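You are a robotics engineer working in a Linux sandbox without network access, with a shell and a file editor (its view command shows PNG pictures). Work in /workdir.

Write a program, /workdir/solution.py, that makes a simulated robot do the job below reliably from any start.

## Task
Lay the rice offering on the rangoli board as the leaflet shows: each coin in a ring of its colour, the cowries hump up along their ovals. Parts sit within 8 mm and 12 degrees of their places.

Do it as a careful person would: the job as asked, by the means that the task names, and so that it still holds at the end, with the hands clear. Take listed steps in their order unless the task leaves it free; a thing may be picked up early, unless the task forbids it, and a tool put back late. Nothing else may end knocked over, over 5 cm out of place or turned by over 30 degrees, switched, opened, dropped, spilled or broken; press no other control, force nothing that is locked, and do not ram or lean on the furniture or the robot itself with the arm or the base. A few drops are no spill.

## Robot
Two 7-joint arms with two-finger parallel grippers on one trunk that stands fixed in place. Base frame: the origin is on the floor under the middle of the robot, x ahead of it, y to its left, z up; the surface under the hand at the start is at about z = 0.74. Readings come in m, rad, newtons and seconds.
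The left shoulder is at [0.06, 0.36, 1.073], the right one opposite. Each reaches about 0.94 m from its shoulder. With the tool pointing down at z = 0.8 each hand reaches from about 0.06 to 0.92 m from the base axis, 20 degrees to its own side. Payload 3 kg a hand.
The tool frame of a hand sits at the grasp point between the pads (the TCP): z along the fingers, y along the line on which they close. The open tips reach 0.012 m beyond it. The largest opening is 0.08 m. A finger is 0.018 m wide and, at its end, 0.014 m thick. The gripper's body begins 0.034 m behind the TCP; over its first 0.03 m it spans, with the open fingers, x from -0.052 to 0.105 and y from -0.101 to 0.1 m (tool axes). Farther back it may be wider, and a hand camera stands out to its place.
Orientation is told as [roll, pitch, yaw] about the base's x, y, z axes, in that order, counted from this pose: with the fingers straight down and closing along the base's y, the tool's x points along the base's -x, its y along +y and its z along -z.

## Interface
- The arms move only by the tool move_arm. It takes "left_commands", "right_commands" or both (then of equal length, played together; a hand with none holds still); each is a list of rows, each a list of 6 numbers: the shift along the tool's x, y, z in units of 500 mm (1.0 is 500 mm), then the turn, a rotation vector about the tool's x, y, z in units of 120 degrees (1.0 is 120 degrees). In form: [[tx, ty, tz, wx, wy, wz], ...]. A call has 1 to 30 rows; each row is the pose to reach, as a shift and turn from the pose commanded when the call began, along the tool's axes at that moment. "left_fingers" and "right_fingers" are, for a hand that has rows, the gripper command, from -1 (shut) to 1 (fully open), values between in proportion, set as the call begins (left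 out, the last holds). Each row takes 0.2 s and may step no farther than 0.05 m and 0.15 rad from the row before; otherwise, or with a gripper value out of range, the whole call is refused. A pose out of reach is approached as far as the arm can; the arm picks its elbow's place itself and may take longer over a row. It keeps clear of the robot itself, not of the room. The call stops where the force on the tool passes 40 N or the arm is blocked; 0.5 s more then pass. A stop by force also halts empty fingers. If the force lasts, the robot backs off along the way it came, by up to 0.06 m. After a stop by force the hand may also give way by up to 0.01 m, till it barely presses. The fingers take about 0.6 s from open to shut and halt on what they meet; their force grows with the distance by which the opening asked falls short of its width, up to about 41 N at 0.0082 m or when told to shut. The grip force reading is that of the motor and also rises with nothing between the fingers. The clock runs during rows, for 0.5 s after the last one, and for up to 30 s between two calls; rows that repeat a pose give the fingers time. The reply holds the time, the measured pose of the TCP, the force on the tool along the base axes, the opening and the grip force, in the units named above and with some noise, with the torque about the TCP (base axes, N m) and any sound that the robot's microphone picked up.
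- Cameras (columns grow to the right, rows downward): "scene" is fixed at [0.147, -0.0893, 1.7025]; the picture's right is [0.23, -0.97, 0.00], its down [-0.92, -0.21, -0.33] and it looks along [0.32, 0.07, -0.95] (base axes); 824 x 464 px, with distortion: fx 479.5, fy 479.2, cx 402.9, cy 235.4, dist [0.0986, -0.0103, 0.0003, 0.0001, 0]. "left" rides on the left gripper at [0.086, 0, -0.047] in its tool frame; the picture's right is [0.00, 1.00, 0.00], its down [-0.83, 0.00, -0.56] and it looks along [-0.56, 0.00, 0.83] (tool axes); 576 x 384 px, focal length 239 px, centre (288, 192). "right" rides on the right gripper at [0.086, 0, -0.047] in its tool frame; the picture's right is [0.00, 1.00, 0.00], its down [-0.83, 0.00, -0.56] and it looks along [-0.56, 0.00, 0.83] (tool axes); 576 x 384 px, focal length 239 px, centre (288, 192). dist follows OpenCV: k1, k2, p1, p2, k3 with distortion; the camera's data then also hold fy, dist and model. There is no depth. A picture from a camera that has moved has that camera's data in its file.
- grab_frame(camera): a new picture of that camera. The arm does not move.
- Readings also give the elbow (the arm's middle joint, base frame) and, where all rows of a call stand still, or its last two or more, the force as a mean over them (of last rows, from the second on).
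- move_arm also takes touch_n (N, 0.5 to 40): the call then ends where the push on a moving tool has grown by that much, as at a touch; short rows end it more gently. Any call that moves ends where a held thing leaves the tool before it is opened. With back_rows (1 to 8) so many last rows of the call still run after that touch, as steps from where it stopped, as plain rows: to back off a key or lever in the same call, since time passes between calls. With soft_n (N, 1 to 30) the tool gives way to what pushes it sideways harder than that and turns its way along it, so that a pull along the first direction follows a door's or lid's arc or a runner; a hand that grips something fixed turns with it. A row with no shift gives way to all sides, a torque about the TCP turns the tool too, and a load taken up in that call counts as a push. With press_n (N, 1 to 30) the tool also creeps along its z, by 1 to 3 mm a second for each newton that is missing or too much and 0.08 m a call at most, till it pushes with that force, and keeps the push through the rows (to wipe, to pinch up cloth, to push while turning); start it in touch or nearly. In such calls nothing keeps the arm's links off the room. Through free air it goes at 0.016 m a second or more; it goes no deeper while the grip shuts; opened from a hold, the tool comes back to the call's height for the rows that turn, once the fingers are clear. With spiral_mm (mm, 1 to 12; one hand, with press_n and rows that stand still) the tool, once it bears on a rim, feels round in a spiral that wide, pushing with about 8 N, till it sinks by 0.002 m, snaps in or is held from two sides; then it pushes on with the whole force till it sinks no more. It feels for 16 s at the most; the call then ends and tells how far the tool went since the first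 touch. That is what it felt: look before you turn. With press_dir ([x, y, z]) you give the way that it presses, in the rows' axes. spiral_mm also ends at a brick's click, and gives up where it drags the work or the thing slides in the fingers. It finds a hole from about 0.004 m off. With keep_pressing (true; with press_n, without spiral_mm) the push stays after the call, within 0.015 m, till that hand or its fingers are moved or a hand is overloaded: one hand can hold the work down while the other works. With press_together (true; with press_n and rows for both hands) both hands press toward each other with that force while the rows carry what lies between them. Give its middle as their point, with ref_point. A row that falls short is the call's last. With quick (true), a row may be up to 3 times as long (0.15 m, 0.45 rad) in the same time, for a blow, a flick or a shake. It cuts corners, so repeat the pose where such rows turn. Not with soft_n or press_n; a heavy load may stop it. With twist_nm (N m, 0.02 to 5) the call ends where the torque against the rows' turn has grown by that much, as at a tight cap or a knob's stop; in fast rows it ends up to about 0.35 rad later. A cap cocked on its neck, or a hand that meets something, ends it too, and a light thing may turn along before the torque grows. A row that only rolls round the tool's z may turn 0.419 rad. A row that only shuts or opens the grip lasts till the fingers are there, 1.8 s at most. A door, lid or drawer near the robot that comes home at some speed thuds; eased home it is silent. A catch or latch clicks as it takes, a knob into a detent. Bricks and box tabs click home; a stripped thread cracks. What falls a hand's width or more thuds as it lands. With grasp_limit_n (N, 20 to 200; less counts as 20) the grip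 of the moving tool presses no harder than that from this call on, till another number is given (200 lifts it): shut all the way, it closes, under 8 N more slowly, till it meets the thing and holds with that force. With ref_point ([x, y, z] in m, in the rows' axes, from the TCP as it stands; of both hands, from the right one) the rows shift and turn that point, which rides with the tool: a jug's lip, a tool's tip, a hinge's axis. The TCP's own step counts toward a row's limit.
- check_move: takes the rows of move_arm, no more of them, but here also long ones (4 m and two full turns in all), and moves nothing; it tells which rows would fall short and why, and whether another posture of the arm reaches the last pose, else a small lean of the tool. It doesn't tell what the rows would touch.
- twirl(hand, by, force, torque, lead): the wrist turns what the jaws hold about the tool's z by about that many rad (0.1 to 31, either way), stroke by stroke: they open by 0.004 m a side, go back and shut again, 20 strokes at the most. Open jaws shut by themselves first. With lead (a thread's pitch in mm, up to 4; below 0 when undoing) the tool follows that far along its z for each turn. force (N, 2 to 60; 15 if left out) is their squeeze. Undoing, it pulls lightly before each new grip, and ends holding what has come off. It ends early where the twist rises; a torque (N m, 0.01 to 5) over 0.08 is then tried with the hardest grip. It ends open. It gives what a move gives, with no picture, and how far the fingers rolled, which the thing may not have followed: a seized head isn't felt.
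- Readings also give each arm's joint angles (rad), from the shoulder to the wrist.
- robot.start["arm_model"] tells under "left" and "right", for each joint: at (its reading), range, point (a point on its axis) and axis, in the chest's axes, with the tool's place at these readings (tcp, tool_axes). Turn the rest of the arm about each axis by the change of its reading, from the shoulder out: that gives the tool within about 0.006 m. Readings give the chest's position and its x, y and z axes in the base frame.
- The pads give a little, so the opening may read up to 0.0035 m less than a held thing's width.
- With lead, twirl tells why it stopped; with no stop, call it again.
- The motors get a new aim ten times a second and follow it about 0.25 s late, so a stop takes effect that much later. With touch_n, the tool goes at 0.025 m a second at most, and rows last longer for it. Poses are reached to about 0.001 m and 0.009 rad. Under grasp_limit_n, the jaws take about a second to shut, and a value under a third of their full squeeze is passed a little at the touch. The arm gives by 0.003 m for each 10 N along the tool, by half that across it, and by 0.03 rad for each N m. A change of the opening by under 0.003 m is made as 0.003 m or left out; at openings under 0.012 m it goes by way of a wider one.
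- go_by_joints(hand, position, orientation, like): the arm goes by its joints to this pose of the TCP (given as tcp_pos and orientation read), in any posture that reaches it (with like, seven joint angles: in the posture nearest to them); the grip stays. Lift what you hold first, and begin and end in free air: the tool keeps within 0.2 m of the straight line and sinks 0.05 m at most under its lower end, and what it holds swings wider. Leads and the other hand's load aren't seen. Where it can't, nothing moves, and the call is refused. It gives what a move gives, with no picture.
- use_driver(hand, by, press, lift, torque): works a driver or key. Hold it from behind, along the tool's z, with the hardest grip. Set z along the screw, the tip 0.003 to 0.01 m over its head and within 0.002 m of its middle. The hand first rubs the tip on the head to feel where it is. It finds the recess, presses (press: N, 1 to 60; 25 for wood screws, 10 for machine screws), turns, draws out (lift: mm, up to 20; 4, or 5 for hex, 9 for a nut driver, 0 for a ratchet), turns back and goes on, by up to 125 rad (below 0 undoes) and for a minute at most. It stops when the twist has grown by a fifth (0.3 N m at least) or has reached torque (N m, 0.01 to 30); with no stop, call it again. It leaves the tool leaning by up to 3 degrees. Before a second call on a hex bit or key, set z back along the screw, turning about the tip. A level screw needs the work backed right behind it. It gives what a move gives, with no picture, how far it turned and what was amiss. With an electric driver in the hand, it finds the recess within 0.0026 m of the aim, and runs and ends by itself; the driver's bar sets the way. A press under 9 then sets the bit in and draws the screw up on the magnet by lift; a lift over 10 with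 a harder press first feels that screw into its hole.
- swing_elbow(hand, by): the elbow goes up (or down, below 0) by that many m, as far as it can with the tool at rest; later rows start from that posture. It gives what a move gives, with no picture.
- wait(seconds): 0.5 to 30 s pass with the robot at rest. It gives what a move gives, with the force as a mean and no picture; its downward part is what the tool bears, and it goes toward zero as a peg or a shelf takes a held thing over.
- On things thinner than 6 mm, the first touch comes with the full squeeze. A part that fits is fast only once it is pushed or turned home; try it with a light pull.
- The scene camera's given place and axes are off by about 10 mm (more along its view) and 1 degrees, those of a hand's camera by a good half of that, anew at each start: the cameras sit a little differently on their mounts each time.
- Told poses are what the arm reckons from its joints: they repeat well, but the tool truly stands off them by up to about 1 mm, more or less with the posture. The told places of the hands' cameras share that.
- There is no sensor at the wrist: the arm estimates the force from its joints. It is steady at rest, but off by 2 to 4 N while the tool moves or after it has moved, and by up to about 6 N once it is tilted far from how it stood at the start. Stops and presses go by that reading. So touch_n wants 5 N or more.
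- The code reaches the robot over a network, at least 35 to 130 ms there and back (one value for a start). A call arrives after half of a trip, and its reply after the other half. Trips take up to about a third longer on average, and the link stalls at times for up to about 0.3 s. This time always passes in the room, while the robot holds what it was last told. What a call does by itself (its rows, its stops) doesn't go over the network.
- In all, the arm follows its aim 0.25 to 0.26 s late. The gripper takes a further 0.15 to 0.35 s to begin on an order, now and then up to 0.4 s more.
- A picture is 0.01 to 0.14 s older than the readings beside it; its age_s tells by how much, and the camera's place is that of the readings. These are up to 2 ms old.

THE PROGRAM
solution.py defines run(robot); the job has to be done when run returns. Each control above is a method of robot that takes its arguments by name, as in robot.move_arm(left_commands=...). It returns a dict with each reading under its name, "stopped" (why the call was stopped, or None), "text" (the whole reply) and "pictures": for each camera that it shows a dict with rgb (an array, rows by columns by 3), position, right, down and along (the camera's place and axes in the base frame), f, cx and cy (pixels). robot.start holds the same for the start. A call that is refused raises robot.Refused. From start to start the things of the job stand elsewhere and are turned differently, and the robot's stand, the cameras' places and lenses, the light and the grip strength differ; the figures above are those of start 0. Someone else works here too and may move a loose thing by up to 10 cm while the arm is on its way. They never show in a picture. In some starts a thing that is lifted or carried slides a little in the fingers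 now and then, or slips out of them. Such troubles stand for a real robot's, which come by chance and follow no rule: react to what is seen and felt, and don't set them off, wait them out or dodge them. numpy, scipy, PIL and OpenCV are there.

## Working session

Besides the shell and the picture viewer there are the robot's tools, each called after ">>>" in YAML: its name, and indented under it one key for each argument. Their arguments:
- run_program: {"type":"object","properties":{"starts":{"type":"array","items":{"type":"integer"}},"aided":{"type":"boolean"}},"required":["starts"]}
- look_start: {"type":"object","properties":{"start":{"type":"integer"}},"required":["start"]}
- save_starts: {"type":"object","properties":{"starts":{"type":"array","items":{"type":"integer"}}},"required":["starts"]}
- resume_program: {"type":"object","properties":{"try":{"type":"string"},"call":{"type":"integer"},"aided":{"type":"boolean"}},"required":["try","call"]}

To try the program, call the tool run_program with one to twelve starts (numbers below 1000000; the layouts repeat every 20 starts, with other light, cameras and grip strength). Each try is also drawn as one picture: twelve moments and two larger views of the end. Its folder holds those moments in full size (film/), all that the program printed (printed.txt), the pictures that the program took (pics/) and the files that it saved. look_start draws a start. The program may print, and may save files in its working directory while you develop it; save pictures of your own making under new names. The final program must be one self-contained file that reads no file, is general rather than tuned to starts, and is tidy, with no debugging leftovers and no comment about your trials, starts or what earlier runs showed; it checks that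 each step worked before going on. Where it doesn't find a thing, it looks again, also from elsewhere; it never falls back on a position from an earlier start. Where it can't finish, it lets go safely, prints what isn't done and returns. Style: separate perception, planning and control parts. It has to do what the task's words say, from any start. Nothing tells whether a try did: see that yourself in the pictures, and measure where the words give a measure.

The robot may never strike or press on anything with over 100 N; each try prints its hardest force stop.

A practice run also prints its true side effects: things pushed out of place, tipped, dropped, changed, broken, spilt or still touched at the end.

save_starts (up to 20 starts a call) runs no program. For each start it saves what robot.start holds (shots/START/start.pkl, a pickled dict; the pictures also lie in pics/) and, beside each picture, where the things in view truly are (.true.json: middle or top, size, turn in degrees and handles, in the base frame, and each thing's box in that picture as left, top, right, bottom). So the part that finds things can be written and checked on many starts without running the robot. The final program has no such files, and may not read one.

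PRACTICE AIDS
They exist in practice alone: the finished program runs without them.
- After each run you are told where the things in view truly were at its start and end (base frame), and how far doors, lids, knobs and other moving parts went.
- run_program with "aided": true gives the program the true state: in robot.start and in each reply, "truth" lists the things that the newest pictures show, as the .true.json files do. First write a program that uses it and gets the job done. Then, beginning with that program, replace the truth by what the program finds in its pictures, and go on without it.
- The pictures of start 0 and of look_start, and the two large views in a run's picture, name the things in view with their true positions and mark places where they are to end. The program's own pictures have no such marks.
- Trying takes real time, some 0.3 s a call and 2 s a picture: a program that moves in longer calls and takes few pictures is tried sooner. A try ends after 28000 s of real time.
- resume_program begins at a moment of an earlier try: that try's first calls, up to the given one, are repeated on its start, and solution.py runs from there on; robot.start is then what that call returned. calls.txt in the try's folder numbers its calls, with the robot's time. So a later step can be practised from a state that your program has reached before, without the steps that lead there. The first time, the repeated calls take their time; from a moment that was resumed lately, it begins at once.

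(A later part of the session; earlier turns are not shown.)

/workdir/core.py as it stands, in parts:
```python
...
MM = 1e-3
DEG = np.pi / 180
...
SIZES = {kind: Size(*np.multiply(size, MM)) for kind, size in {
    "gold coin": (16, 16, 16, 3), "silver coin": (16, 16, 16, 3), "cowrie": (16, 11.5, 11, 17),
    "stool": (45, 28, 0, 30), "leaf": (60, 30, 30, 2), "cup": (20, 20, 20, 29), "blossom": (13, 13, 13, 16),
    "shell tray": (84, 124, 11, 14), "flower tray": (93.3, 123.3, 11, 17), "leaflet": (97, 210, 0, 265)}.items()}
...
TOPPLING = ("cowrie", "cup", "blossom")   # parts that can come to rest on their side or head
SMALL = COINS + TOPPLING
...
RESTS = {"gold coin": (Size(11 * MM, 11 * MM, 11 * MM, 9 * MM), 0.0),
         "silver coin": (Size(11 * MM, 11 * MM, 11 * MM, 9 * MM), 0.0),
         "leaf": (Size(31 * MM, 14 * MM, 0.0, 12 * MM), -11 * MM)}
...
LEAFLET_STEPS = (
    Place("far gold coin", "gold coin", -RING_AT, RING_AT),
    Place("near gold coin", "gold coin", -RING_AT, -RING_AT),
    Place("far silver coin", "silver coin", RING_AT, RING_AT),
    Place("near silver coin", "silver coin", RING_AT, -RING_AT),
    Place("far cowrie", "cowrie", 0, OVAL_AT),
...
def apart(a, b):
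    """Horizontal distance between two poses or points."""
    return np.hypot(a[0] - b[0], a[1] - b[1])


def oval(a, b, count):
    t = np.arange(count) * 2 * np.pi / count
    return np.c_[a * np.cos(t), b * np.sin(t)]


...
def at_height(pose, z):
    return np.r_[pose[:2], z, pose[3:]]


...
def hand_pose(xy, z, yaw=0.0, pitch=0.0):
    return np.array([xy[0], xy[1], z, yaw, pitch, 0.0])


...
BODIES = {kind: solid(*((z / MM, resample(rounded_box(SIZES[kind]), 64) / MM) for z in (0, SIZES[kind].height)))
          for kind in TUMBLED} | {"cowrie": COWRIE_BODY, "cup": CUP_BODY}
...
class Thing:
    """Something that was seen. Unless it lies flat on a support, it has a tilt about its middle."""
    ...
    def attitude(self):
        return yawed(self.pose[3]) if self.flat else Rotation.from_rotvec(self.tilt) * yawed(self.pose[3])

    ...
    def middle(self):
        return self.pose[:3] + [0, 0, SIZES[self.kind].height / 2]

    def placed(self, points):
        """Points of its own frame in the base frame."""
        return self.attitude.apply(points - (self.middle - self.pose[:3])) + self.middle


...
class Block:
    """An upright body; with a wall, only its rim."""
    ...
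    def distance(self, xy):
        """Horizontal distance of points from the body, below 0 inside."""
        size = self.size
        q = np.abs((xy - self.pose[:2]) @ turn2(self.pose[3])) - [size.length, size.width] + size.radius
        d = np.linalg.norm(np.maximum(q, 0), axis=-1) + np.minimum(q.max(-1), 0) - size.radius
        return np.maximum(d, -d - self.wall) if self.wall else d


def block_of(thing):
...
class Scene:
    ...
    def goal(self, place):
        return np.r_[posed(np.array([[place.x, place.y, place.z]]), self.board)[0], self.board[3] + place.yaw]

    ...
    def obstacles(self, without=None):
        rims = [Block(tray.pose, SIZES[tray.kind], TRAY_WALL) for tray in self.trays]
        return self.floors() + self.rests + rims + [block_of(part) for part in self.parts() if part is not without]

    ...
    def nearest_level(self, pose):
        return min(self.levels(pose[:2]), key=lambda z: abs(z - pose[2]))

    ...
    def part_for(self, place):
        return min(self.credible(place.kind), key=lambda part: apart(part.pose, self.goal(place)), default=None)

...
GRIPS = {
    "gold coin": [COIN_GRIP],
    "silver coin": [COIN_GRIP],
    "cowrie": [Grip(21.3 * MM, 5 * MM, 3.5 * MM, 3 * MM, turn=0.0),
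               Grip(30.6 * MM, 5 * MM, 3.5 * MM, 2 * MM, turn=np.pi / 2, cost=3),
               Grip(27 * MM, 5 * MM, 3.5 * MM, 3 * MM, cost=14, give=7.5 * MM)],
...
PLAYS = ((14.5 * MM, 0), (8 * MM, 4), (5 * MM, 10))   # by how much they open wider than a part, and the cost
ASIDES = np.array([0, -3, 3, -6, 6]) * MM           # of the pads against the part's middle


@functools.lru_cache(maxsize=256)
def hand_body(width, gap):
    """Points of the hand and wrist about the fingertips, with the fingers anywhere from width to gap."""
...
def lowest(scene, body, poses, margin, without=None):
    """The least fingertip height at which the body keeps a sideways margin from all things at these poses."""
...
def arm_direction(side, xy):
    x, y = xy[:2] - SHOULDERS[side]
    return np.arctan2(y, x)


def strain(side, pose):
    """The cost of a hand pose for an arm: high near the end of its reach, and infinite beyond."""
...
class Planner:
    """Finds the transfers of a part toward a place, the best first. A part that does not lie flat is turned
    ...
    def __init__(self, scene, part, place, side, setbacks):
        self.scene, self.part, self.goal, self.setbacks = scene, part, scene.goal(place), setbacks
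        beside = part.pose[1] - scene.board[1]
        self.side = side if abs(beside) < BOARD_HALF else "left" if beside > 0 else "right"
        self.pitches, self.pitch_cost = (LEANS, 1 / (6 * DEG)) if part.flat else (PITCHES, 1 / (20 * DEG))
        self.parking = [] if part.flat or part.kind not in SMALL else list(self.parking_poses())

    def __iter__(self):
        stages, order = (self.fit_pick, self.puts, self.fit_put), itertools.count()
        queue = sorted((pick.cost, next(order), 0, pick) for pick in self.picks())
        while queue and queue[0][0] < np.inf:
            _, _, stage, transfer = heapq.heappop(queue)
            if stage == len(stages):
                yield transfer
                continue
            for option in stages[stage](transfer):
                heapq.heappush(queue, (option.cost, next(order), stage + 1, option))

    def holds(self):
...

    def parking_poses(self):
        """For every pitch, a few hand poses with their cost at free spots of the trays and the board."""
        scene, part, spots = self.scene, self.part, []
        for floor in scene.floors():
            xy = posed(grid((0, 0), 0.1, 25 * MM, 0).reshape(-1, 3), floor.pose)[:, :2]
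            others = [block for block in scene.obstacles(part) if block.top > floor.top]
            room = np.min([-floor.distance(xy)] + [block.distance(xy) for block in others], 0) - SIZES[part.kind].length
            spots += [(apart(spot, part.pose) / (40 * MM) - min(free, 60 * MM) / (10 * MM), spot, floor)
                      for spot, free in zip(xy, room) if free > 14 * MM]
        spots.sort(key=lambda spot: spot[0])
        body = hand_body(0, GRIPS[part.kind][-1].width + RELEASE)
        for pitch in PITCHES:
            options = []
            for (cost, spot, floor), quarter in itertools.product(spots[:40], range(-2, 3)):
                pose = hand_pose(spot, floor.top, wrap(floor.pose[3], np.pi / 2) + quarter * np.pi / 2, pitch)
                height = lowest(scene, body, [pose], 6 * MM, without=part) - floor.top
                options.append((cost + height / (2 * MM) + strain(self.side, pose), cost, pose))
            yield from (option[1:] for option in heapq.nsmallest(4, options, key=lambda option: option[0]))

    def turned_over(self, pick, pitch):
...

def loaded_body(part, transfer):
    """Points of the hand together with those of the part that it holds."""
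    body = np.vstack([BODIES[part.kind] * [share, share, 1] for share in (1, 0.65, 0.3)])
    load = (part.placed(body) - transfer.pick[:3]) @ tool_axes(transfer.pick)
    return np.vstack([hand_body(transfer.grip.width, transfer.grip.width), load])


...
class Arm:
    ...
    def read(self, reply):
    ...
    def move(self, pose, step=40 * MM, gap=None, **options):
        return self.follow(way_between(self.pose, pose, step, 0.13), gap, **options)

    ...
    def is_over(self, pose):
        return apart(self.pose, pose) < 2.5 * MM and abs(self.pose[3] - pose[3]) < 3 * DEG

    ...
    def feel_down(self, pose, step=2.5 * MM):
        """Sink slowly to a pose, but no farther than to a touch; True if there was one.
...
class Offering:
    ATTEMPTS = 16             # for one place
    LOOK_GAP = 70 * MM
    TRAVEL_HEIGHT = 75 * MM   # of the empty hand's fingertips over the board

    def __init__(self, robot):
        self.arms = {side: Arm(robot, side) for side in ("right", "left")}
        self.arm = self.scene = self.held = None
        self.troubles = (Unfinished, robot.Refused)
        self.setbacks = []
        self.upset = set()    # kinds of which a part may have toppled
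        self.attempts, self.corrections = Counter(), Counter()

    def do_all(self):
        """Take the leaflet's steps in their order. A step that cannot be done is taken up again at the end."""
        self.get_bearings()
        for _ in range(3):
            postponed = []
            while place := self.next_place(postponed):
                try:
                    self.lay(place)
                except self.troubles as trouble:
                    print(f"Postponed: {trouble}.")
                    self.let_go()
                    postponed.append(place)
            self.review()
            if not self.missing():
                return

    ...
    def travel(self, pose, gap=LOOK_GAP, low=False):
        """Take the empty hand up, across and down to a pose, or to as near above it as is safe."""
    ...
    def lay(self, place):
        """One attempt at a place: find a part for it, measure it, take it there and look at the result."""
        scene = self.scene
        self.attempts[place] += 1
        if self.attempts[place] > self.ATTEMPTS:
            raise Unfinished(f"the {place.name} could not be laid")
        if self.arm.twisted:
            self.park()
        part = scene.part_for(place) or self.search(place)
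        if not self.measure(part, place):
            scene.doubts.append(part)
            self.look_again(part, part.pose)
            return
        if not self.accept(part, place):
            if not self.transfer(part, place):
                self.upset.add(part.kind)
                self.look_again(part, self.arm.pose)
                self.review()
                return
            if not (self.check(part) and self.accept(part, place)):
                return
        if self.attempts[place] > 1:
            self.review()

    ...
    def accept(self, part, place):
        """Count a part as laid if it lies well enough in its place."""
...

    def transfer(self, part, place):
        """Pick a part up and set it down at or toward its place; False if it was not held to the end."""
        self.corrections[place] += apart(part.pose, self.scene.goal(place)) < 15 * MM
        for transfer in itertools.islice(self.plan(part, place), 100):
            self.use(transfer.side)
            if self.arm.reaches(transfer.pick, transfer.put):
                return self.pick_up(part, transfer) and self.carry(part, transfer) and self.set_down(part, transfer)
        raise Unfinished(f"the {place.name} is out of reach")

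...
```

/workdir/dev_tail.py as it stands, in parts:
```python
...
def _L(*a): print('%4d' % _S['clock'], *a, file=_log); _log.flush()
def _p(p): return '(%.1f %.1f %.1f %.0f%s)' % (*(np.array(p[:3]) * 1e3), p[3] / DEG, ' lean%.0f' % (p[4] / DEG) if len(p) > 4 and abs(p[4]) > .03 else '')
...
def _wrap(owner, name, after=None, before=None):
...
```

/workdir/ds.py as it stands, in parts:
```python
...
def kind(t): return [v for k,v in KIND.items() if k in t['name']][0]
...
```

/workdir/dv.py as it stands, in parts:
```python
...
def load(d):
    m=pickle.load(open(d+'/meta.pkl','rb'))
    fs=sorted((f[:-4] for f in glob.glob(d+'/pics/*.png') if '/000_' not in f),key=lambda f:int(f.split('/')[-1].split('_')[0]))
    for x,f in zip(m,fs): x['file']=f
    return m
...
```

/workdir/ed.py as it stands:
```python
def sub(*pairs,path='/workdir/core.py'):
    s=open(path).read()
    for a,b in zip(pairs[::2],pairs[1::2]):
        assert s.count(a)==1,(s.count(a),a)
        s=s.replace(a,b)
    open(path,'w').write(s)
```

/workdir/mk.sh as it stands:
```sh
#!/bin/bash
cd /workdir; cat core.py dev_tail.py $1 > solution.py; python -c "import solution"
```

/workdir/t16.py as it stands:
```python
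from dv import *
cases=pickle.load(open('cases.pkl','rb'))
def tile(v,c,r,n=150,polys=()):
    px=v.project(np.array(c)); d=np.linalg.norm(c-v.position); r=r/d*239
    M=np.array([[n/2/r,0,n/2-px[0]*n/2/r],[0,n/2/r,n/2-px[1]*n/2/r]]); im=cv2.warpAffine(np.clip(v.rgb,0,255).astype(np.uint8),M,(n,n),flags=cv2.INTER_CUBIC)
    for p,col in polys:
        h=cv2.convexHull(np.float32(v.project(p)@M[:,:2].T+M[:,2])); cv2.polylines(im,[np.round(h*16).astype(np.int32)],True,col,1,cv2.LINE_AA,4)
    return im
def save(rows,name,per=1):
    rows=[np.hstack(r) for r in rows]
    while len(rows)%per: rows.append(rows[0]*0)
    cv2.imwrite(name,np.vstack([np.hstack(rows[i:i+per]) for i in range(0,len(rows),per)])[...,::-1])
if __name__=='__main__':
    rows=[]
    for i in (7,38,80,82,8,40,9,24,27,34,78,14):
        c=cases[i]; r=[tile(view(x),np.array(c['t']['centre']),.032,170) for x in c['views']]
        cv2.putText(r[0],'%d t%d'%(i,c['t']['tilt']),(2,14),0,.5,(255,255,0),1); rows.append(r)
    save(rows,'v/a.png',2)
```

```bash
cd /workdir && ls runs/029_start217/pics | sort -n | tail -6; python - <<'E'
import cv2,glob,numpy as np
ims=[]
for s in (205,217,238,251):
    f=sorted(glob.glob('runs/029_start%d/pics/*.png'%s),key=lambda f:int(f.split('/')[-1].split('_')[0]))[-1]
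    ims.append(cv2.resize(cv2.imread(f)[40:340,130:450],None,fx=2,fy=2,interpolation=cv2.INTER_CUBIC)); print(f)
cv2.imwrite('pics/end029.png',np.vstack([np.hstack(ims[:2]),np.hstack(ims[2:])]))
E
```

```text
306_right.json
306_right.png
312_right.json
312_right.png
314_right.json
314_right.png
runs/029_start205/pics/298_right.png
runs/029_start217/pics/314_right.png
runs/029_start238/pics/312_right.png
runs/029_start251/pics/364_right.png
```

View /workdir/pics/end029.png

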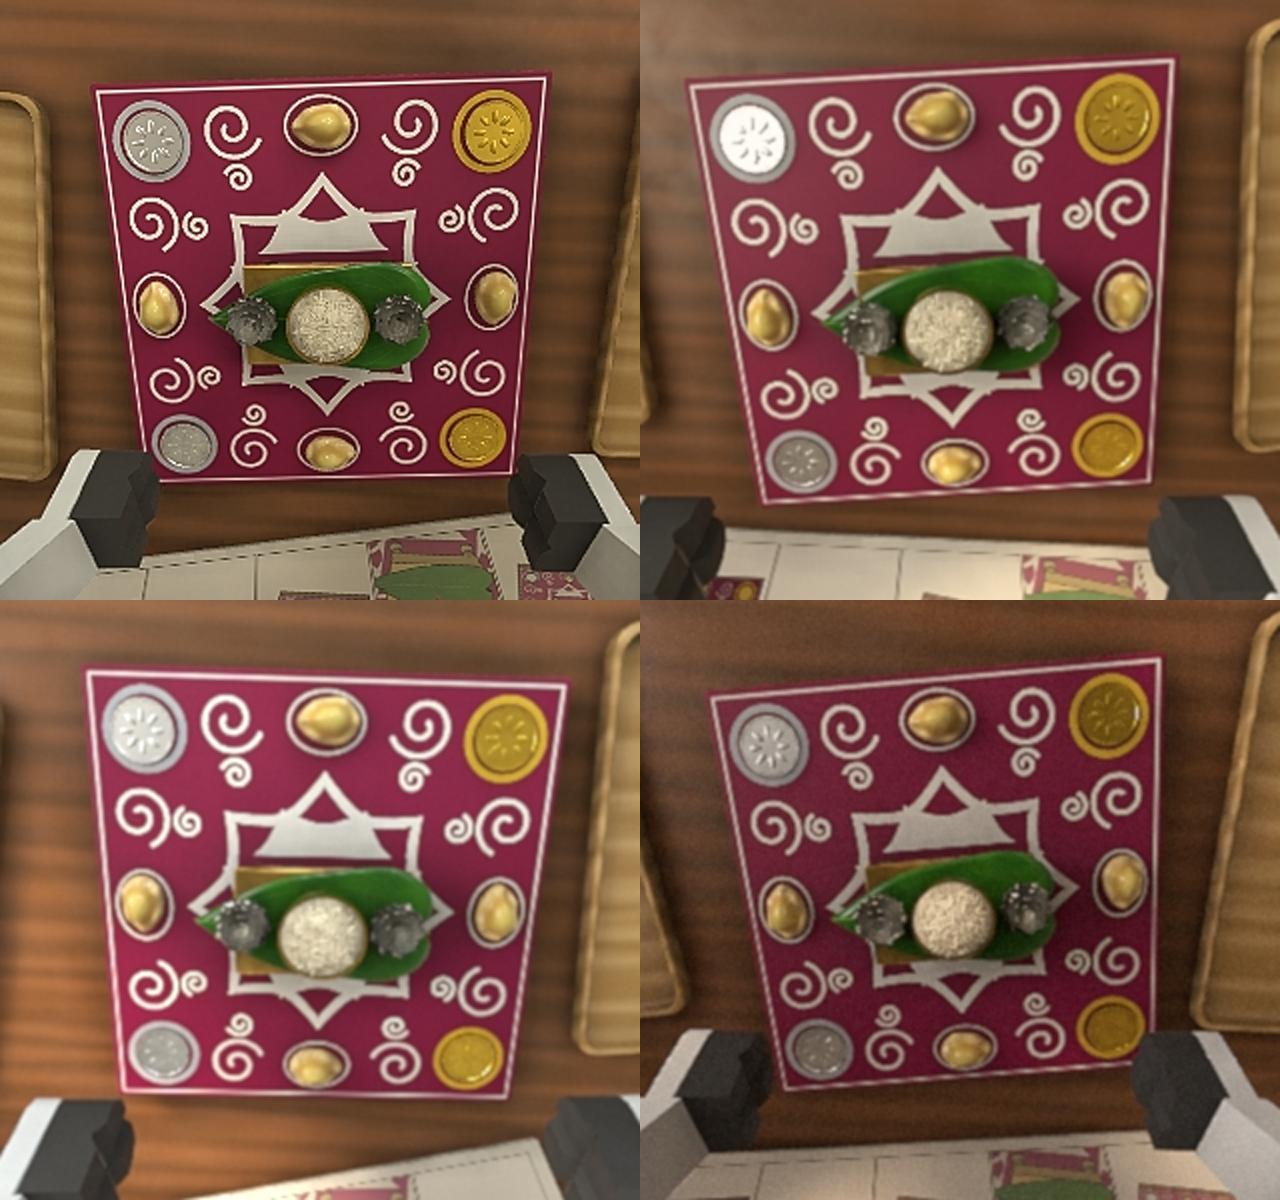

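```bash
cd /workdir && cat ed.py && python - <<'E'
from ed import sub
P=dict(path='core.py')
sub('''        self.parking = [] if part.flat or part.kind not in SMALL else list(self.parking_poses())

    def __iter__(self):
        stages, order = (self.fit_pick, self.puts, self.fit_put), itertools.count()
        queue''','''
    def __iter__(self):
        return self.best_first(self.fit_pick, self.puts, self.fit_put)

    def pick_cost(self):
        return next((transfer.cost for transfer in self.best_first(self.fit_pick)), np.inf)

    def best_first(self, *stages):
        """The picks as they come out of these stages, each of which gives options at an added cost."""
        order = itertools.count()
        queue''',**P)
sub('''    def parking_poses(self):
        """For every pitch, a few hand poses with their cost at free spots of the trays and the board."""
        scene, part, spots = self.scene, self.part, []
''','''    @functools.cached_property
    def parking(self):
        """For every pitch, a few hand poses with their cost at free spots of the trays and the board."""
        scene, part, spots, poses = self.scene, self.part, [], []
        if part.flat or part.kind not in SMALL:
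            return poses
''',**P)
sub('''            yield from (option[1:] for option in heapq.nsmallest(4, options, key=lambda option: option[0]))
''','''            poses += [option[1:] for option in heapq.nsmallest(4, options, key=lambda option: option[0])]
        return poses
''',**P)
sub('''def loaded_body(part, transfer):''','''def free_shifts(scene, part):
    """Level shifts that run a part into nothing, with the part as it would lie after each."""
    body = part.placed(BODIES[part.kind])
    bottom, rolls = body[:, 2].min(), part.kind in TOPPLING and part.attitude.as_matrix()[2, 2] < 0.8
    walls = [block for block in scene.obstacles(part) if block.top > bottom + 3 * MM]
    gaps = np.array([block.distance(body[:, :2]).min() for block in walls])
    for direction in oval(1, 1, 16):
        for shift in np.outer([12, 22, 33, 45], direction) * MM:
            pose = part.pose + np.r_[shift, 0, 0]
            z = scene.nearest_level(at_height(pose, bottom))
            new_gaps = np.array([block.distance(body[:, :2] + shift).min() for block in walls])
            if np.any(new_gaps < np.minimum(gaps, 0) - 2 * MM) or z < bottom - 10 * MM:
                break
            if np.all(new_gaps > -2 * MM):
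                yield shift, Thing(part.kind, pose, tilt=part.tilt) if rolls else Thing(part.kind, at_height(pose, z))


def plan_drag(scene, part, place, side, setbacks):
    """The hand poses between which a part that is hard to grasp can be dragged into the open, or None."""
    misses = sum(block_of(part).distance(pose[:2]) < 0 for pose in setbacks)
    worth = Planner(scene, part, place, side, setbacks).pick_cost() + 7 * misses - DRAG_COST
    if worth < 0 or GRIPS[part.kind][0].soft:
        return None
    others, drags = replace(scene, loose=[other for other in scene.loose if other is not part]), []
    top = part.middle[2] + SIZES[part.kind].height / 2
    for shift, moved in free_shifts(scene, part):
        cost = Planner(others, moved, place, side, []).pick_cost() + np.linalg.norm(shift) / (10 * MM)
        for yaw in arm_direction(side, part.pose) + np.arange(-3, 4) * 30 * DEG if cost < worth else ():
            start, end = hand_pose(part.pose, top, yaw), hand_pose(moved.pose, top, yaw)
            rise = lowest(others, hand_body(0, DRAG_GAP), np.linspace(start, end, 4), 2 * MM) - top
            drags.append((cost + max(rise + 3 * MM, 0) / MM + strain(side, start) + strain(side, end), start, end))
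    cost, *drag = min(drags, key=lambda drag: drag[0], default=[np.inf])
    return drag if cost < worth else None


def loaded_body(part, transfer):''',**P)
sub('''ASIDES = np.array([0, -3, 3, -6, 6]) * MM           # of the pads against the part's middle
''','''ASIDES = np.array([0, -3, 3, -6, 6]) * MM           # of the pads against the part's middle
DRAG_COST, DRAG_GAP = 18, 4 * MM                     # of dragging a part to a better spot; the opening for that
''',**P)
sub('''        if not self.accept(part, place):
            if not self.transfer(part, place):
''','''        if not self.accept(part, place):
            if self.drag(part, place) or not self.transfer(part, place):
''',**P)
sub('''    def transfer(self, part, place):
''','''    def drag(self, part, place):
        """Pull a part that is hard to grasp into the open under the fingertips; True if that was tried."""
        arm, block = self.arm, block_of(part)
        poses = self.drags[place] < self.DRAGS and plan_drag(self.scene, part, place, arm.side, self.setbacks)
        if not poses:
            return False
        start, end = poses
        self.drags[place] += 1
        self.travel(at_height(start, block.top + 15 * MM), DRAG_GAP)
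        if arm.is_over(start) and arm.feel_down(at_height(start, start[2] - 6 * MM), 2 * MM):
            arm.move(at_height(end, arm.pose[2]), 4 * MM, press_n=6)
            arm.move(at_height(arm.pose, block.top + 15 * MM), 10 * MM)
        self.setbacks = [pose for pose in self.setbacks if block.distance(pose[:2]) > 0]
        return True

    def transfer(self, part, place):
''',**P)
sub('''    ATTEMPTS = 16             # for one place
''','''    ATTEMPTS, DRAGS = 12, 3   # for one place in one round
''',**P)
sub('''        self.attempts, self.corrections = Counter(), Counter()
''','''        self.attempts, self.corrections, self.drags = Counter(), Counter(), Counter()
''',**P)
sub('''            postponed = []
''','''            postponed, self.attempts, self.drags = [], Counter(), Counter()
''',**P)
E
cat t26.py; cat t11.py
```

```text
def sub(*pairs,path='/workdir/core.py'):
    s=open(path).read()
    for a,b in zip(pairs[::2],pairs[1::2]):
        assert s.count(a)==1,(s.count(a),a)
        s=s.replace(a,b)
    open(path,'w').write(s)
from t16 import *; import time,sys
from multiprocessing import Pool
S=pickle.load(open('scenes.pkl','rb'))
def one(i):
    sc,part,place,side=S[i]; t0=time.process_time(); t=cases[i]['t']
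    P=Planner(sc,part,place,side,[]); x=next(iter(P)); res=P.turned_over(x.pick,x.put[4])[1]/DEG
    need=lowest(sc,hand_body(x.grip.width,x.opening),[x.pick],.0005,part)-x.pick[2]
    return '%d %s t%d p%.0f>%.0f r%.0f c%.0f%s f%.0f%s %.0fs'%(i,part.kind[:4],t['tilt'],x.pick[4]/DEG,x.put[4]/DEG,res,x.cost,' PARK'*int(apart(x.goal,sc.goal(place))>.005),(x.put[2]-x.goal[2]-x.hang)*1e3,' B%.1f'%(need*1e3) if need>0 else '',time.process_time()-t0)
if __name__=='__main__':
    print(' | '.join(Pool(2).map(one,sorted(S,key=lambda i:S[i][1].kind),1)))
from core import *; import pickle,glob,time
for f in sorted(glob.glob('v/scene*.pkl'))[:6]:
    sc=pickle.load(open(f,'rb')); o=[]; t0=time.time(); sc.doubts=[]; sc.leaflet=sc.board[:2]+[.16,0]
    for pl in LEAFLET_STEPS:
        part=sc.part_for(pl); t=next(iter(Planner(sc,part,pl,'left',[])))
        o.append('%s%s %.0f>%.0f%s c%.0f z%.1f/%.1f%s'%(t.side[0],pl.kind[:3],t.pick[3]/DEG,t.put[3]/DEG,' l%.0f'%(t.pick[4]/DEG) if t.pick[4] else '',t.cost,(t.pick[2]-part.pose[2])*1e3,(t.put[2]-t.goal[2])*1e3,' TD'*int(t.touch_down)+' RELAY'*int(apart(t.goal,sc.goal(pl))>.01)))
        part.pose=sc.goal(pl); sc.loose.remove(part); sc.laid[pl]=part
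    print(f[7:9],'%.1fs'%(time.time()-t0),'; '.join(o))
```

```bash
cd /workdir && cat > t32.py <<'E'
from t16 import *; import time,sys,glob
from multiprocessing import Pool
S=pickle.load(open('scenes.pkl','rb'))
def one(i):
    sc,part,place,side=S[i]; t0=time.process_time(); t=cases[i]['t']
    c=Planner(sc,part,place,side,[]).pick_cost(); d=plan_drag(sc,part,place,side,[])
    return '%s t%d c%.0f%s'%(part.kind[:4],t['tilt'],c,' DRAG%s %.0fs'%(np.round((d[1]-d[0])[:2]*1e3).astype(int),time.process_time()-t0) if d else '')
if __name__=='__main__':
    print(' | '.join(Pool(2).map(one,sorted(S,key=lambda i:S[i][1].kind),1)))
    for f in sorted(glob.glob('v/scene*.pkl')):
        sc=pickle.load(open(f,'rb')); o=[]; sc.doubts=[]; sc.leaflet=sc.board[:2]+[.16,0]
        for pl in LEAFLET_STEPS:
            part=sc.part_for(pl); c=Planner(sc,part,pl,'left',[]).pick_cost()
            part.pose=sc.goal(pl); c2=Planner(sc,part,pl,'left',[]).pick_cost(); d=plan_drag(sc,part,pl,'left',[]); o.append('%.0f/%.0f%s'%(c,c2,'D'*bool(d)))
            sc.loose.remove(part); sc.laid[pl]=part
        print(' '.join(o))
E
time python t32.py
```

```text
blos t90 c46 | blos t180 c9 | blos t180 c6 | blos t180 c6 | blos t90 c15 | blos t180 c0 | cowr t20 c11 | cowr t28 c19 | cowr t38 c17 | cowr t20 c14 | cowr t28 c14 | cowr t26 c71 DRAG[-17  42] 98s | cowr t127 c84 DRAG[23 23] 173s | cowr t122 c10 | cowr t11 c3 | cowr t26 c28 DRAG[ 0 45] 60s | cowr t11 c4 | cowr t122 c6 | cowr t27 c6 | cowr t32 c6 | cup t23 c0 | cup t84 c1 | gold t17 c27 DRAG[  5 -11] 72s | gold t18 c17 | gold t19 c79 DRAG[-13 -30] 90s | gold t29 c3 | gold t23 c22 | gold t30 c6 | leaf t6 c18 | leaf t8 c9 | leaf t6 c10 | leaf t22 c19 | leaf t2 c9 | silv t32 c12 | silv t28 c6 | silv t29 c6 | silv t16 c6 | silv t9 c4 | silv t24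 c1 | silv t21 c2 | stoo t17 c4 | stoo t11 c0 | stoo t21 c4 | stoo t12 c6
0/5 0/5 0/6 0/5 3/3 3/0 3/0 0/0 0/0 3/6 1/0 0/0 5/0
2/6 0/5 0/6 0/5 3/3 3/0 3/0 0/0 0/0 3/6 3/0 0/0 5/0
0/6 0/5 0/6 0/5 3/3 3/0 0/0 0/0 0/0 3/6 2/0 1/0 5/0
0/5 0/5 0/6 0/5 3/3 3/0 3/0 0/0 0/0 3/6 3/0 0/0 5/0
0/5 0/5 0/6 0/5 3/3 3/0 3/0 0/0 0/0 3/6 3/0 0/0 4/0
0/6 0/5 0/10 0/6 4/3 3/0 3/0 0/0 0/0 3/6 3/0 0/0 5/0
0/5 0/5 0/6 0/5 3/3 3/0 0/0 4/0 0/0 4/6 1/0 1/0 4/0
0/5 0/5 0/6 0/5 3/3 3/0 3/0 0/0 0/0 4/6 1/0 0/0 4/0
2/6 0/5 0/6 0/5 3/3 3/0 0/0 0/0 0/0 3/6 3/0 0/0 4/0
0/6 0/5 0/6 0/6 3/3 3/0 3/0 0/0 0/0 3/6 3/0 0/0 5/0
0/6 0/5 0/6 0/6 3/3 3/0 3/0 0/0 0/0 3/6 1/0 0/0 4/0
0/6 0/5 0/13 0/6 3/3 3/0 0/0 0/0 0/0 4/6 3/0 0/0 4/0
real	7m30.096s
user	13m6.476s
sys	0m0.356s
```

```bash
cd /workdir && python - <<'E'
from ed import sub
sub('''    """Level shifts that run a part into nothing, with the part as it would lie after each."""
''','''    """The level shifts that run a part into nothing: how crowded it then lies, and the part as it would lie."""
''',
'''                yield shift, Thing(part.kind, pose, tilt=part.tilt) if rolls else Thing(part.kind, at_height(pose, z))
''','''                moved = Thing(part.kind, pose, tilt=part.tilt) if rolls else Thing(part.kind, at_height(pose, z))
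                yield np.maximum(20 * MM - new_gaps, 0).sum() + 0.15 * np.linalg.norm(shift), moved
''',
'''    for shift, moved in free_shifts(scene, part):
        cost = Planner(others, moved, place, side, []).pick_cost() + np.linalg.norm(shift) / (10 * MM)
''','''    for _, moved in heapq.nsmallest(8, free_shifts(scene, part), key=lambda shift: shift[0]):
        cost = Planner(others, moved, place, side, []).pick_cost() + apart(moved.pose, part.pose) / (10 * MM)
''')
s=open('t32.py').read()
s=s[:s.index("    for f in sorted(glob")]
open('t32.py','w').write(s)
E
time python t32.py | tr '|' '\n' | grep -E "DRAG|c[2-9][0-9]" | tr '\n' '|'; grep -n "DROP" runs/028_start115/log.txt | head; tail -5 runs/028_start115/calls.txt | cut -c1-200; grep -c . runs/028_start115/calls.txt
```

```text
blos t90 c46 | cowr t26 c71 DRAG[-17  42] 32s | cowr t127 c84 DRAG[20  8] 36s | cowr t26 c28 DRAG[ 0 45] 18s | gold t17 c27 DRAG[  5 -11] 39s | gold t19 c79 DRAG[-13 -30] 43s | gold t23 c22 |41: 143   DROP gold coin (433.8 103.1 779.7 29) (440.2 71.3 777.9 28)
159: 730   DROP cowrie (587.4 78.8 777.9 25 lean7) (590.9 65.7 779.1 15 lean8)
210:1015   DROP cowrie (491.3 96.2 775.1 -60) (501.5 80.7 777.2 -49)
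257:1201   DROP stool (567.7 -235.3 811.7 83) (560.9 -200.4 811.9 83)
674 1834.8 s move_arm
675 1834.9 s grab_frame
676 1836.3 s move_arm
677 1836.5 s grab_frame
678 1840.3 s move_arm
678
real	2m40.676s
user	5m15.440s
sys	0m0.160s
```

```bash
cd /workdir && sed -n 38,46p runs/028_start115/log.txt | cut -c1-210; awk '$2>140 && $2<150' runs/028_start115/calls.txt | tr '\n' ';'; echo; grep -n "leaf" runs/028_start115/log.txt | grep -v SURVEY | head -20 | cut -c1-170
cat >> dev_tail.py <<'E'
_wrap(globals(), 'plan_drag', lambda r, *a: r and _L('  DRAG', _p(r[0]), _p(r[1])))
_wrap(Arm, 'move', lambda r, a, pose, *x, **k: 'press_n' in k and _L('     dragged', r, _p(a.pose)))
E
cat > stop_tail.py <<'E'


_next = Offering.next_place
Offering.next_place = lambda j, p: None if len(j.scene.laid) >= 4 else _next(j, p)
Offering.missing = (lambda f: lambda j: [] if j.scene and len(j.scene.laid) >= 4 else f(j))(Offering.missing)
E
./mk.sh stop_tail.py
```

```text
 131   inspect True (409.6 217.8 753.7 87) | err -1.4 0.8 z754
 131   plan left (409.6 217.8 752.2 30) (450.4 22.7 760.1 27) open 46 cost 0.7 
 139   pick True (410.1 218.1 751.9 30) gap 30.4 17.0N
 143   DROP gold coin (433.8 103.1 779.7 29) (440.2 71.3 777.9 28)
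 143   carry LOST (440.2 71.3 777.9 28) gap 42.6 0.0N
 147  SURVEY #72 flower(525.2 -346.1 739.7 82)1.28| err -0.8 0.9 z740 dyaw 0; shell (485.2 177.4 739.7 87)1.31| err -1.8 -0.6 z740 dyaw 0; silver(461.3 214.9 753.7 87)1.43| err -0.7 -0.1 z754; cowrie(406.1 145.
 152    board share 0.97 shift 0.2
 152    fit review #74 gold coin (637.3 5.7 759.7 -95) 1.15 | err 0.3 0.7 z760
 152 == near gold coin (450.4 22.7 759.7 -95)
67 140.4 s move_arm;68 142.3 s move_arm;69 143.7 s move_arm;70 145.1 s move_arm;71 147.6 s move_arm;72 147.7 s grab_frame;
3:  46    fit calibrate_camera #18 leaflet (735.1 -50.1 739.7 8) 0.70 
5:  46 CAL True leaflet [710. -80.] right (536.4 -78.7 759.7 -96) | err 1.4 1.3 z740 dyaw 0 [ -1.   1. -14.]
6:  72    fit calibrate_camera #27 leaflet (733.9 -51.4 739.7 8) 0.64 
8:  72 CAL True leaflet [708. -80.] left (534.7 -79.5 759.7 -95) | err -0.3 0.5 z740 dyaw 1 [-1. -5. -1.]
290:1242 == leaf (534.2 -84.4 789.7 -95)
291:1249    fit inspect #476 leaf (437.3 -278.0 744.7 86) 0.86 | err -0.7 -13.0 z740 dyaw 0 TILT 47
292:1251    fit inspect #478 leaf (443.7 -271.7 744.7 92) 0.85 | err 5.7 -6.7 z740 dyaw 6 TILT 47
295:1266   examine #487 leaf (437.6 -264.9 767.1 85) tilt 46 @-92 1.40 | err -0.4 0.1 z740 dyaw -1 TILT 47
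310:1312 == leaf (534.2 -84.4 789.7 -95)
311:1331   examine #508 leaf (438.1 -265.4 767.1 85) tilt 46 @-92 1.40 | err 0.1 0.6 z740 dyaw -1 TILT 47
326:1376 == leaf (534.2 -84.4 789.7 -95)
327:1393   examine #528 leaf (437.8 -264.8 767.8 86) tilt 48 @-93 1.38 | err 0.8 1.2 z740 dyaw -0 TILT 48
342:1440 == leaf (534.2 -84.4 789.7 -95)
343:1459   examine #550 leaf (436.1 -267.5 767.7 86) tilt 47 @-93 1.38 | err 0.1 0.5 z740 dyaw -0 TILT 49
358:1508 == leaf (534.2 -84.4 789.7 -95)
359:1525   examine #571 leaf (435.2 -268.7 767.0 85) tilt 48 @-93 1.34 | err -0.8 -0.7 z741 dyaw -1 TILT 50
373:1581 == leaf (534.2 -84.4 789.7 -95)
376:1606   examine #596 leaf (442.2 -276.4 760.6 88) tilt 34 @-91 1.44 | err 0.2 1.6 z739 dyaw 0 TILT 35
391:1648 == leaf (534.2 -84.4 789.7 -95)
392:1665   examine #616 leaf (442.0 -276.7 761.2 88) tilt 34 @-91 1.43 | err -0.0 1.3 z739 dyaw 0 TILT 35
```

>>> resume_program:
  try: "028_start115"
  call: 72
  aided: true

```text
start 115: the program ran to its end; ended at 1505 s after 441 calls; force stops 0; side effects: none; picture: runs/030_start115/film.png
truly, at the start (base frame, m): painted rangoli board middle [0.535, -0.08, 0.75], turned -96.0 degrees; large gold coin middle [0.411, 0.217, 0.755], turned -93.0 degrees; large gold coin middle [0.514, 0.213, 0.755], turned -93.0 degrees; large silver coin middle [0.566, 0.21, 0.755], turned -93.0 degrees; large silver coin middle [0.462, 0.215, 0.755], turned -93.0 degrees; large money cowrie middle [0.407, 0.146, 0.753], turned -93.0 degrees; large money cowrie middle [0.459, 0.143, 0.753], turned 87.0 degrees; large money cowrie middle [0.511, 0.141, 0.753], turned -93.0 degrees; large money cowrie middle [0.563, 0.138, 0.753], turned 87.0 degrees; double jasmine blossom middle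 [0.448, -0.342, 0.753], turned -98.0 degrees; double jasmine blossom middle [0.441, -0.389, 0.753], turned -98.0 degrees; oblong brass stool middle [0.593, -0.357, 0.76], turned -98.0 degrees; narrow betel leaf middle [0.522, -0.346, 0.754], turned -98.0 degrees; heaped rice cup middle [0.455, -0.288, 0.759], turned -98.0 degrees; leaf and flower tray middle [0.526, -0.347, 0.748], turned -98.0 degrees; coin and shell tray middle [0.487, 0.178, 0.747], turned -93.0 degrees
truly, at the end (base frame, m): painted rangoli board middle [0.535, -0.08, 0.75], turned -96.0 degrees; large gold coin middle [0.451, 0.025, 0.761], turned -105.0 degrees; large gold coin middle [0.637, 0.005, 0.761], turned -97.0 degrees; large silver coin middle [0.62, -0.182, 0.761], turned -96.0 degrees; large silver coin middle [0.432, -0.163, 0.761], turned -95.0 degrees; large money cowrie middle [0.407, 0.146, 0.753], turned -93.0 degrees; large money cowrie middle [0.46, 0.146, 0.753], turned 88.0 degrees; large money cowrie middle [0.512, 0.141, 0.753], turned -93.0 degrees; large money cowrie middle [0.634, -0.089, 0.769], turned 84.0 degrees; double jasmine blossom middle [0.448, -0.342, 0.753], turned -98.0 degrees; double jasmine blossom middle [0.441, -0.389, 0.753], turned -98.0 degrees; oblong brass stool middle [0.593, -0.357, 0.76], turned -98.0 degrees; narrow betel leaf middle [0.522, -0.346, 0.754], turned -98.0 degrees; heaped rice cup middle [0.455, -0.288, 0.759], turned -98.0 degrees; leaf and flower tray middle [0.526, -0.347, 0.748], turned -98.0 degrees; coin and shell tray middle [0.487, 0.178, 0.747], turned -93.0 degrees
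Postponed: the far gold coin could not be laid.
The offering is laid.
```

```bash
cd /workdir; grep -v "SURVEY\|board share\|stop " runs/030_start115/log.txt | cut -c1-150 | sed -n 5,75p
```

```text
 220 == far gold coin (637.1 4.5 759.8 -96)
 231    fit inspect #29 gold coin (427.3 127.2 753.8 87) 1.16 | err -2.7 1.2 z745
 232    fit inspect #31 gold coin (420.2 128.3 753.8 87) 0.97 | err -9.8 2.3 z745
 232    tri z 744.6 mismatch 1.3
 232   inspect True (429.6 126.6 744.8 87) | err -0.4 0.6 z745
 232   plan left (432.6 126.6 745.5 0) (640.1 4.4 760.5 -3) open 46 cost 157.1 touchdown
 250   pick FAILED (433.4 126.7 753.4 -0) gap 46.0 0.1N
 253 == far gold coin (637.1 4.5 759.8 -96)
 272   examine #47 gold coin (429.4 125.9 744.3 87) tilt 2 @42 1.61 | err -0.6 -0.1 z745
 272   plan left (432.4 125.9 745.5 0) (640.1 4.4 760.5 -3) open 46 cost 169.1 touchdown
 309   pick FAILED (432.4 125.3 753.3 -0) gap 46.0 0.2N
 312 == far gold coin (637.1 4.5 759.8 -96)
 331   examine #64 gold coin (428.6 125.7 744.4 87) tilt 6 @87 1.56 | err -1.4 -0.3 z745
 331   plan left (431.6 125.7 745.5 0) (640.1 4.4 760.5 -3) open 46 cost 181.1 touchdown
 369   pick FAILED (431.7 125.8 753.3 -0) gap 46.0 0.0N
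 372 == far gold coin (637.1 4.5 759.8 -96)
 391   examine #81 gold coin (428.6 125.8 744.4 87) tilt 7 @110 1.58 | err -1.4 -0.2 z745
 391   plan left (431.6 125.8 745.5 0) (640.1 4.4 760.5 -3) open 46 cost 193.1 touchdown
 429   pick FAILED (431.6 125.5 753.3 0) gap 46.0 0.1N
 432 == far gold coin (637.1 4.5 759.8 -96)
 451   examine #98 gold coin (429.3 125.8 744.4 87) tilt 2 @42 1.59 | err -0.7 -0.2 z745
 451   plan left (432.3 125.8 745.5 0) (640.1 4.4 760.5 -3) open 46 cost 205.1 touchdown
 489   pick FAILED (432.4 125.9 753.2 -0) gap 46.0 0.1N
 492 == far gold coin (637.1 4.5 759.8 -96)
 511   examine #115 gold coin (428.4 125.7 744.4 87) tilt 7 @115 1.57 | err -1.6 -0.3 z745
 511   plan left (431.4 125.7 745.5 0) (640.1 4.4 760.5 -2) open 46 cost 217.1 touchdown
 549   pick FAILED (431.1 125.3 753.3 0) gap 46.0 0.0N
 552 == far gold coin (637.1 4.5 759.8 -96)
 573   examine #133 gold coin (429.0 125.2 744.4 87) tilt 7 @107 1.56 | err -1.0 -0.8 z745
 573   plan left (423.3 128.4 747.7 -210 lean-12) (638.5 -1.8 762.7 -77 lean-12) open 46 cost 220.4 touchdown
 598   pick FAILED (423.4 128.9 755.1 -210 lean-12) gap 46.4 0.0N
 609 == far gold coin (637.1 4.5 759.8 -96)
 627   examine #150 gold coin (428.7 125.9 744.4 87) tilt 7 @97 1.61 | err -1.3 -0.1 z745
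 627   plan left (431.7 125.9 745.5 0) (640.1 4.4 760.5 -2) open 46 cost 229.1 touchdown
 659   pick FAILED (431.6 125.4 753.3 -0) gap 46.4 0.3N
 663 == far gold coin (637.1 4.5 759.8 -96)
 681   examine #167 gold coin (428.8 125.7 744.3 87) tilt 6 @87 1.56 | err -1.2 -0.3 z745
 681   plan left (423.4 128.8 746.6 -210 lean-6) (642.3 1.1 761.6 -33 lean-6) open 46 cost 230.4 touchdown
 706   pick FAILED (423.9 129.1 754.3 -210 lean-6) gap 46.0 0.2N
 717 == far gold coin (637.1 4.5 759.8 -96)
 735   examine #184 gold coin (428.6 125.8 744.4 87) tilt 7 @98 1.60 | err -1.4 -0.2 z745
 735   plan left (431.6 125.8 745.5 0) (640.1 4.4 760.5 -2) open 46 cost 241.1 touchdown
 767   pick FAILED (431.9 126.2 753.4 0) gap 46.0 0.1N
 771 == far gold coin (637.1 4.5 759.8 -96)
 789   examine #201 gold coin (428.5 125.7 744.4 87) tilt 7 @94 1.60 | err -1.5 -0.3 z745
 789   plan left (423.0 128.8 746.6 -210 lean-6) (642.4 1.2 761.6 -32 lean-6) open 46 cost 242.4 touchdown
 813   pick FAILED (423.2 128.5 754.3 -210 lean-6) gap 46.0 0.1N
 824 == far gold coin (637.1 4.5 759.8 -96)
 843   examine #218 gold coin (428.6 125.7 744.3 87) tilt 6 @106 1.61 | err -1.4 -0.3 z745
 843   plan left (431.6 125.7 745.5 0) (640.1 4.4 760.5 -3) open 46 cost 253.1 touchdown
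 876   pick FAILED (431.9 125.7 753.3 -0) gap 46.0 0.1N
 879 == far gold coin (637.1 4.5 759.8 -96)
 879 == near gold coin (450.8 22.9 759.8 -96)
 897   examine #235 gold coin (428.4 125.4 744.4 87) tilt 7 @115 1.59 | err -1.6 -0.6 z745
 897   plan left (423.0 128.6 746.6 -210 lean-6) (445.5 26.3 761.6 -212 lean-6) open 46 cost 252.9 touchdown
 925   pick FAILED (423.2 129.0 754.1 -210 lean-6) gap 46.0 0.0N
 936 == near gold coin (450.8 22.9 759.8 -96)
 954   examine #252 gold coin (428.4 125.4 744.4 87) tilt 7 @106 1.59 | err -1.6 -0.6 z745
 954   plan left (423.2 128.4 745.5 -30) (445.7 26.2 760.5 -33) open 46 cost 261.3 touchdown
 988   pick FAILED (423.2 129.0 753.2 -30) gap 46.0 0.1N
 992 == near gold coin (450.8 22.9 759.8 -96)
1011   examine #269 gold coin (428.4 125.4 744.3 87) tilt 7 @114 1.59 | err -1.6 -0.6 z745
1039   plan right (428.4 129.1 748.0 90 lean-18) (450.9 26.7 763.1 87 lean-18) open 46 cost 263.8 touchdown
1059   pick FAILED (427.8 129.4 757.3 90 lean-18) gap 46.0 0.1N
1068 == near gold coin (450.8 22.9 759.8 -96)
1086   examine #289 gold coin (429.0 125.2 744.3 87) tilt 6 @119 1.65 | err -1.0 -0.8 z745
1086   plan left (432.0 125.2 745.5 0) (453.8 22.8 760.5 -3) open 46 cost 265.1 touchdown
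1121   pick FAILED (431.7 124.7 753.3 0) gap 46.0 0.1N
1124 == near gold coin (450.8 22.9 759.8 -96)
1142   examine #306 gold coin (428.5 125.5 744.3 87) tilt 6 @109 1.62 | err -1.5 -0.5 z745
1171      twisted [-140.   41.  127.  153.  -37.   60.   15.]
```

```bash
cd /workdir && python - <<'E'
s=open('core.py').read()
a=s.index("def free_shifts(scene, part):"); b=s.index("def loaded_body(part, transfer):")
s=s[:a]+'''def drag_ends(scene, part):
    """The part as it would lie after each straight drag that runs it into nothing fixed; before it,
    how crowded that spot is, and the effort of the way and of shoving loose parts aside."""
    body = part.placed(BODIES[part.kind])
    bottom, rolls = body[:, 2].min(), part.kind in TOPPLING and part.attitude.as_matrix()[2, 2] < 0.8
    fixed, walls = ([block for block in where.obstacles(part) if block.top > bottom + 3 * MM]
                    for where in (replace(scene, loose=[]), scene))

    def gaps(blocks, shift):
        return np.array([block.distance(body[:, :2] + shift).min() for block in blocks] + [np.inf])

    for direction in oval(1, 1, 24):
        shove = 0.0
        for shift in np.outer(np.arange(12, 66, 10), direction) * MM:
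            pose = part.pose + np.r_[shift, 0, 0]
            z, around = scene.nearest_level(at_height(pose, bottom)), gaps(walls, shift)
            if np.any(gaps(fixed, shift) < np.minimum(gaps(fixed, 0), 0) - 2 * MM) or z < bottom - 10 * MM:
                break
            shove = max(shove, np.max(np.minimum(gaps(walls, 0), 0) - around))
            if around.min() > -2 * MM:
                moved = Thing(part.kind, pose, tilt=part.tilt) if rolls else Thing(part.kind, at_height(pose, z))
                effort = np.linalg.norm(shift) / (10 * MM) + shove / MM
                yield np.maximum(20 - around / MM, 0).sum(), effort, moved


def plan_drag(scene, part, place, side, setbacks):
    """The hand poses between which a part that is hard to grasp can be dragged into the open, or None."""
    misses = sum(block_of(part).distance(pose[:2]) < 0 for pose in setbacks)
    worth = Planner(scene, part, place, side, setbacks).pick_cost() + 7 * misses - DRAG_COST
    if worth < 0 or GRIPS[part.kind][0].soft:
        return None
    others, drags = replace(scene, loose=[other for other in scene.loose if other is not part]), []
    top = part.middle[2] + SIZES[part.kind].height / 2
    for _, effort, moved in heapq.nsmallest(10, drag_ends(scene, part), key=lambda end: end[0] + 1.5 * end[1]):
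        cost = effort + Planner(others, moved, place, side, []).pick_cost()
        for yaw in arm_direction(side, part.pose) + np.arange(-6, 7) * 15 * DEG:
            start, end = hand_pose(part.pose, top, yaw), hand_pose(moved.pose, top, yaw)
            rise = lowest(others, hand_body(0, DRAG_GAP), np.linspace(start, end, 6), 2 * MM) - top
            drags.append((cost + max(rise + 3 * MM, 0) / MM + strain(side, start) + strain(side, end), start, end))
    cost, *drag = min(drags, key=lambda drag: drag[0], default=[np.inf])
    return drag if cost < worth else None


'''+s[b:]
open('core.py','w').write(s)
E
cat > t33.py <<'E'
from core import *; import time
P=lambda x,y,z,a:np.array([x*MM,y*MM,z*MM,a*DEG])
sc=Scene(P(535,-80,759.8,-96),np.array([.71,-.08]),[Thing('shell tray',P(487,178,739.8,87))])
sc.rests=[Block(P(x,y,744.8,0),RESTS['gold coin'][0]) for x,y in((411,217),(514,213),(566,210),(462,215))]
sc.loose=[Thing('cowrie',P(x,y,744.8,87)) for x,y in((407,146),(459,143),(511,141),(563,138))]+[Thing('silver coin',P(x,y,753.8,87)) for x,y in((566,210),(462,215))]
c=Thing('gold coin',P(429,126,744.8,87)); sc.loose.append(c); t=time.time()
print(sorted((round(a),round(b),np.round((m.pose-c.pose)[:2]*1e3).tolist()) for a,b,m in drag_ends(sc,c)))
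print(np.round(np.array(plan_drag(sc,c,LEAFLET_STEPS[1],'left',[]))[:,:4]/[MM,MM,MM,DEG]),time.time()-t)
E
python t33.py; python t32.py | tr '|' '\n' | grep -E "DRAG|c[2-9][0-9]" | tr '\n' '|'
```

```text
[(20, 5, [0.0, -32.0]), (21, 5, [-8.0, -31.0]), (22, 10, [0.0, 52.0]), (22, 12, [28.0, 16.0]), (26, 16, [-13.0, 50.0]), (27, 17, [-16.0, 60.0]), (28, 4, [-6.0, -21.0]), (28, 4, [0.0, -22.0]), (28, 17, [44.0, 44.0]), (29, 8, [13.0, 50.0]), (29, 11, [0.0, 62.0]), (30, 9, [0.0, 42.0]), (30, 16, [-31.0, 54.0]), (31, 7, [11.0, 41.0]), (33, 5, [23.0, -23.0]), (36, 13, [-42.0, 0.0]), (36, 17, [-54.0, 31.0]), (37, 3, [16.0, -16.0]), (37, 9, [16.0, 60.0]), (37, 17, [-44.0, 44.0]), (38, 16, [54.0, 31.0]), (41, 16, [31.0, 54.0]), (42, 2, [3.0, 12.0]), (42, 3, [0.0, -12.0]), (43, 3, [-3.0, -12.0]), (43, 5, [-19.0, -11.0]), (43, 10, [41.0, -11.0]), (45, 2, [-8.0, -8.0]), (46, 1, [10.0, -6.0]), (46, 2, [8.0, -8.0]), (46, 17, [52.0, 0.0])]
[[429. 126. 748. -17.]
 [423. 105. 748. -17.]] 25.071460723876953
blos t90 c46 | cowr t26 c71 DRAG[-21  36] 29s | cowr t127 c84 DRAG[19 11] 31s | cowr t26 c28 DRAG[ 0 52] 15s | gold t17 c27 DRAG[  6 -10] 39s | gold t19 c79 DRAG[-19 -11] 45s | gold t23 c22 |
```

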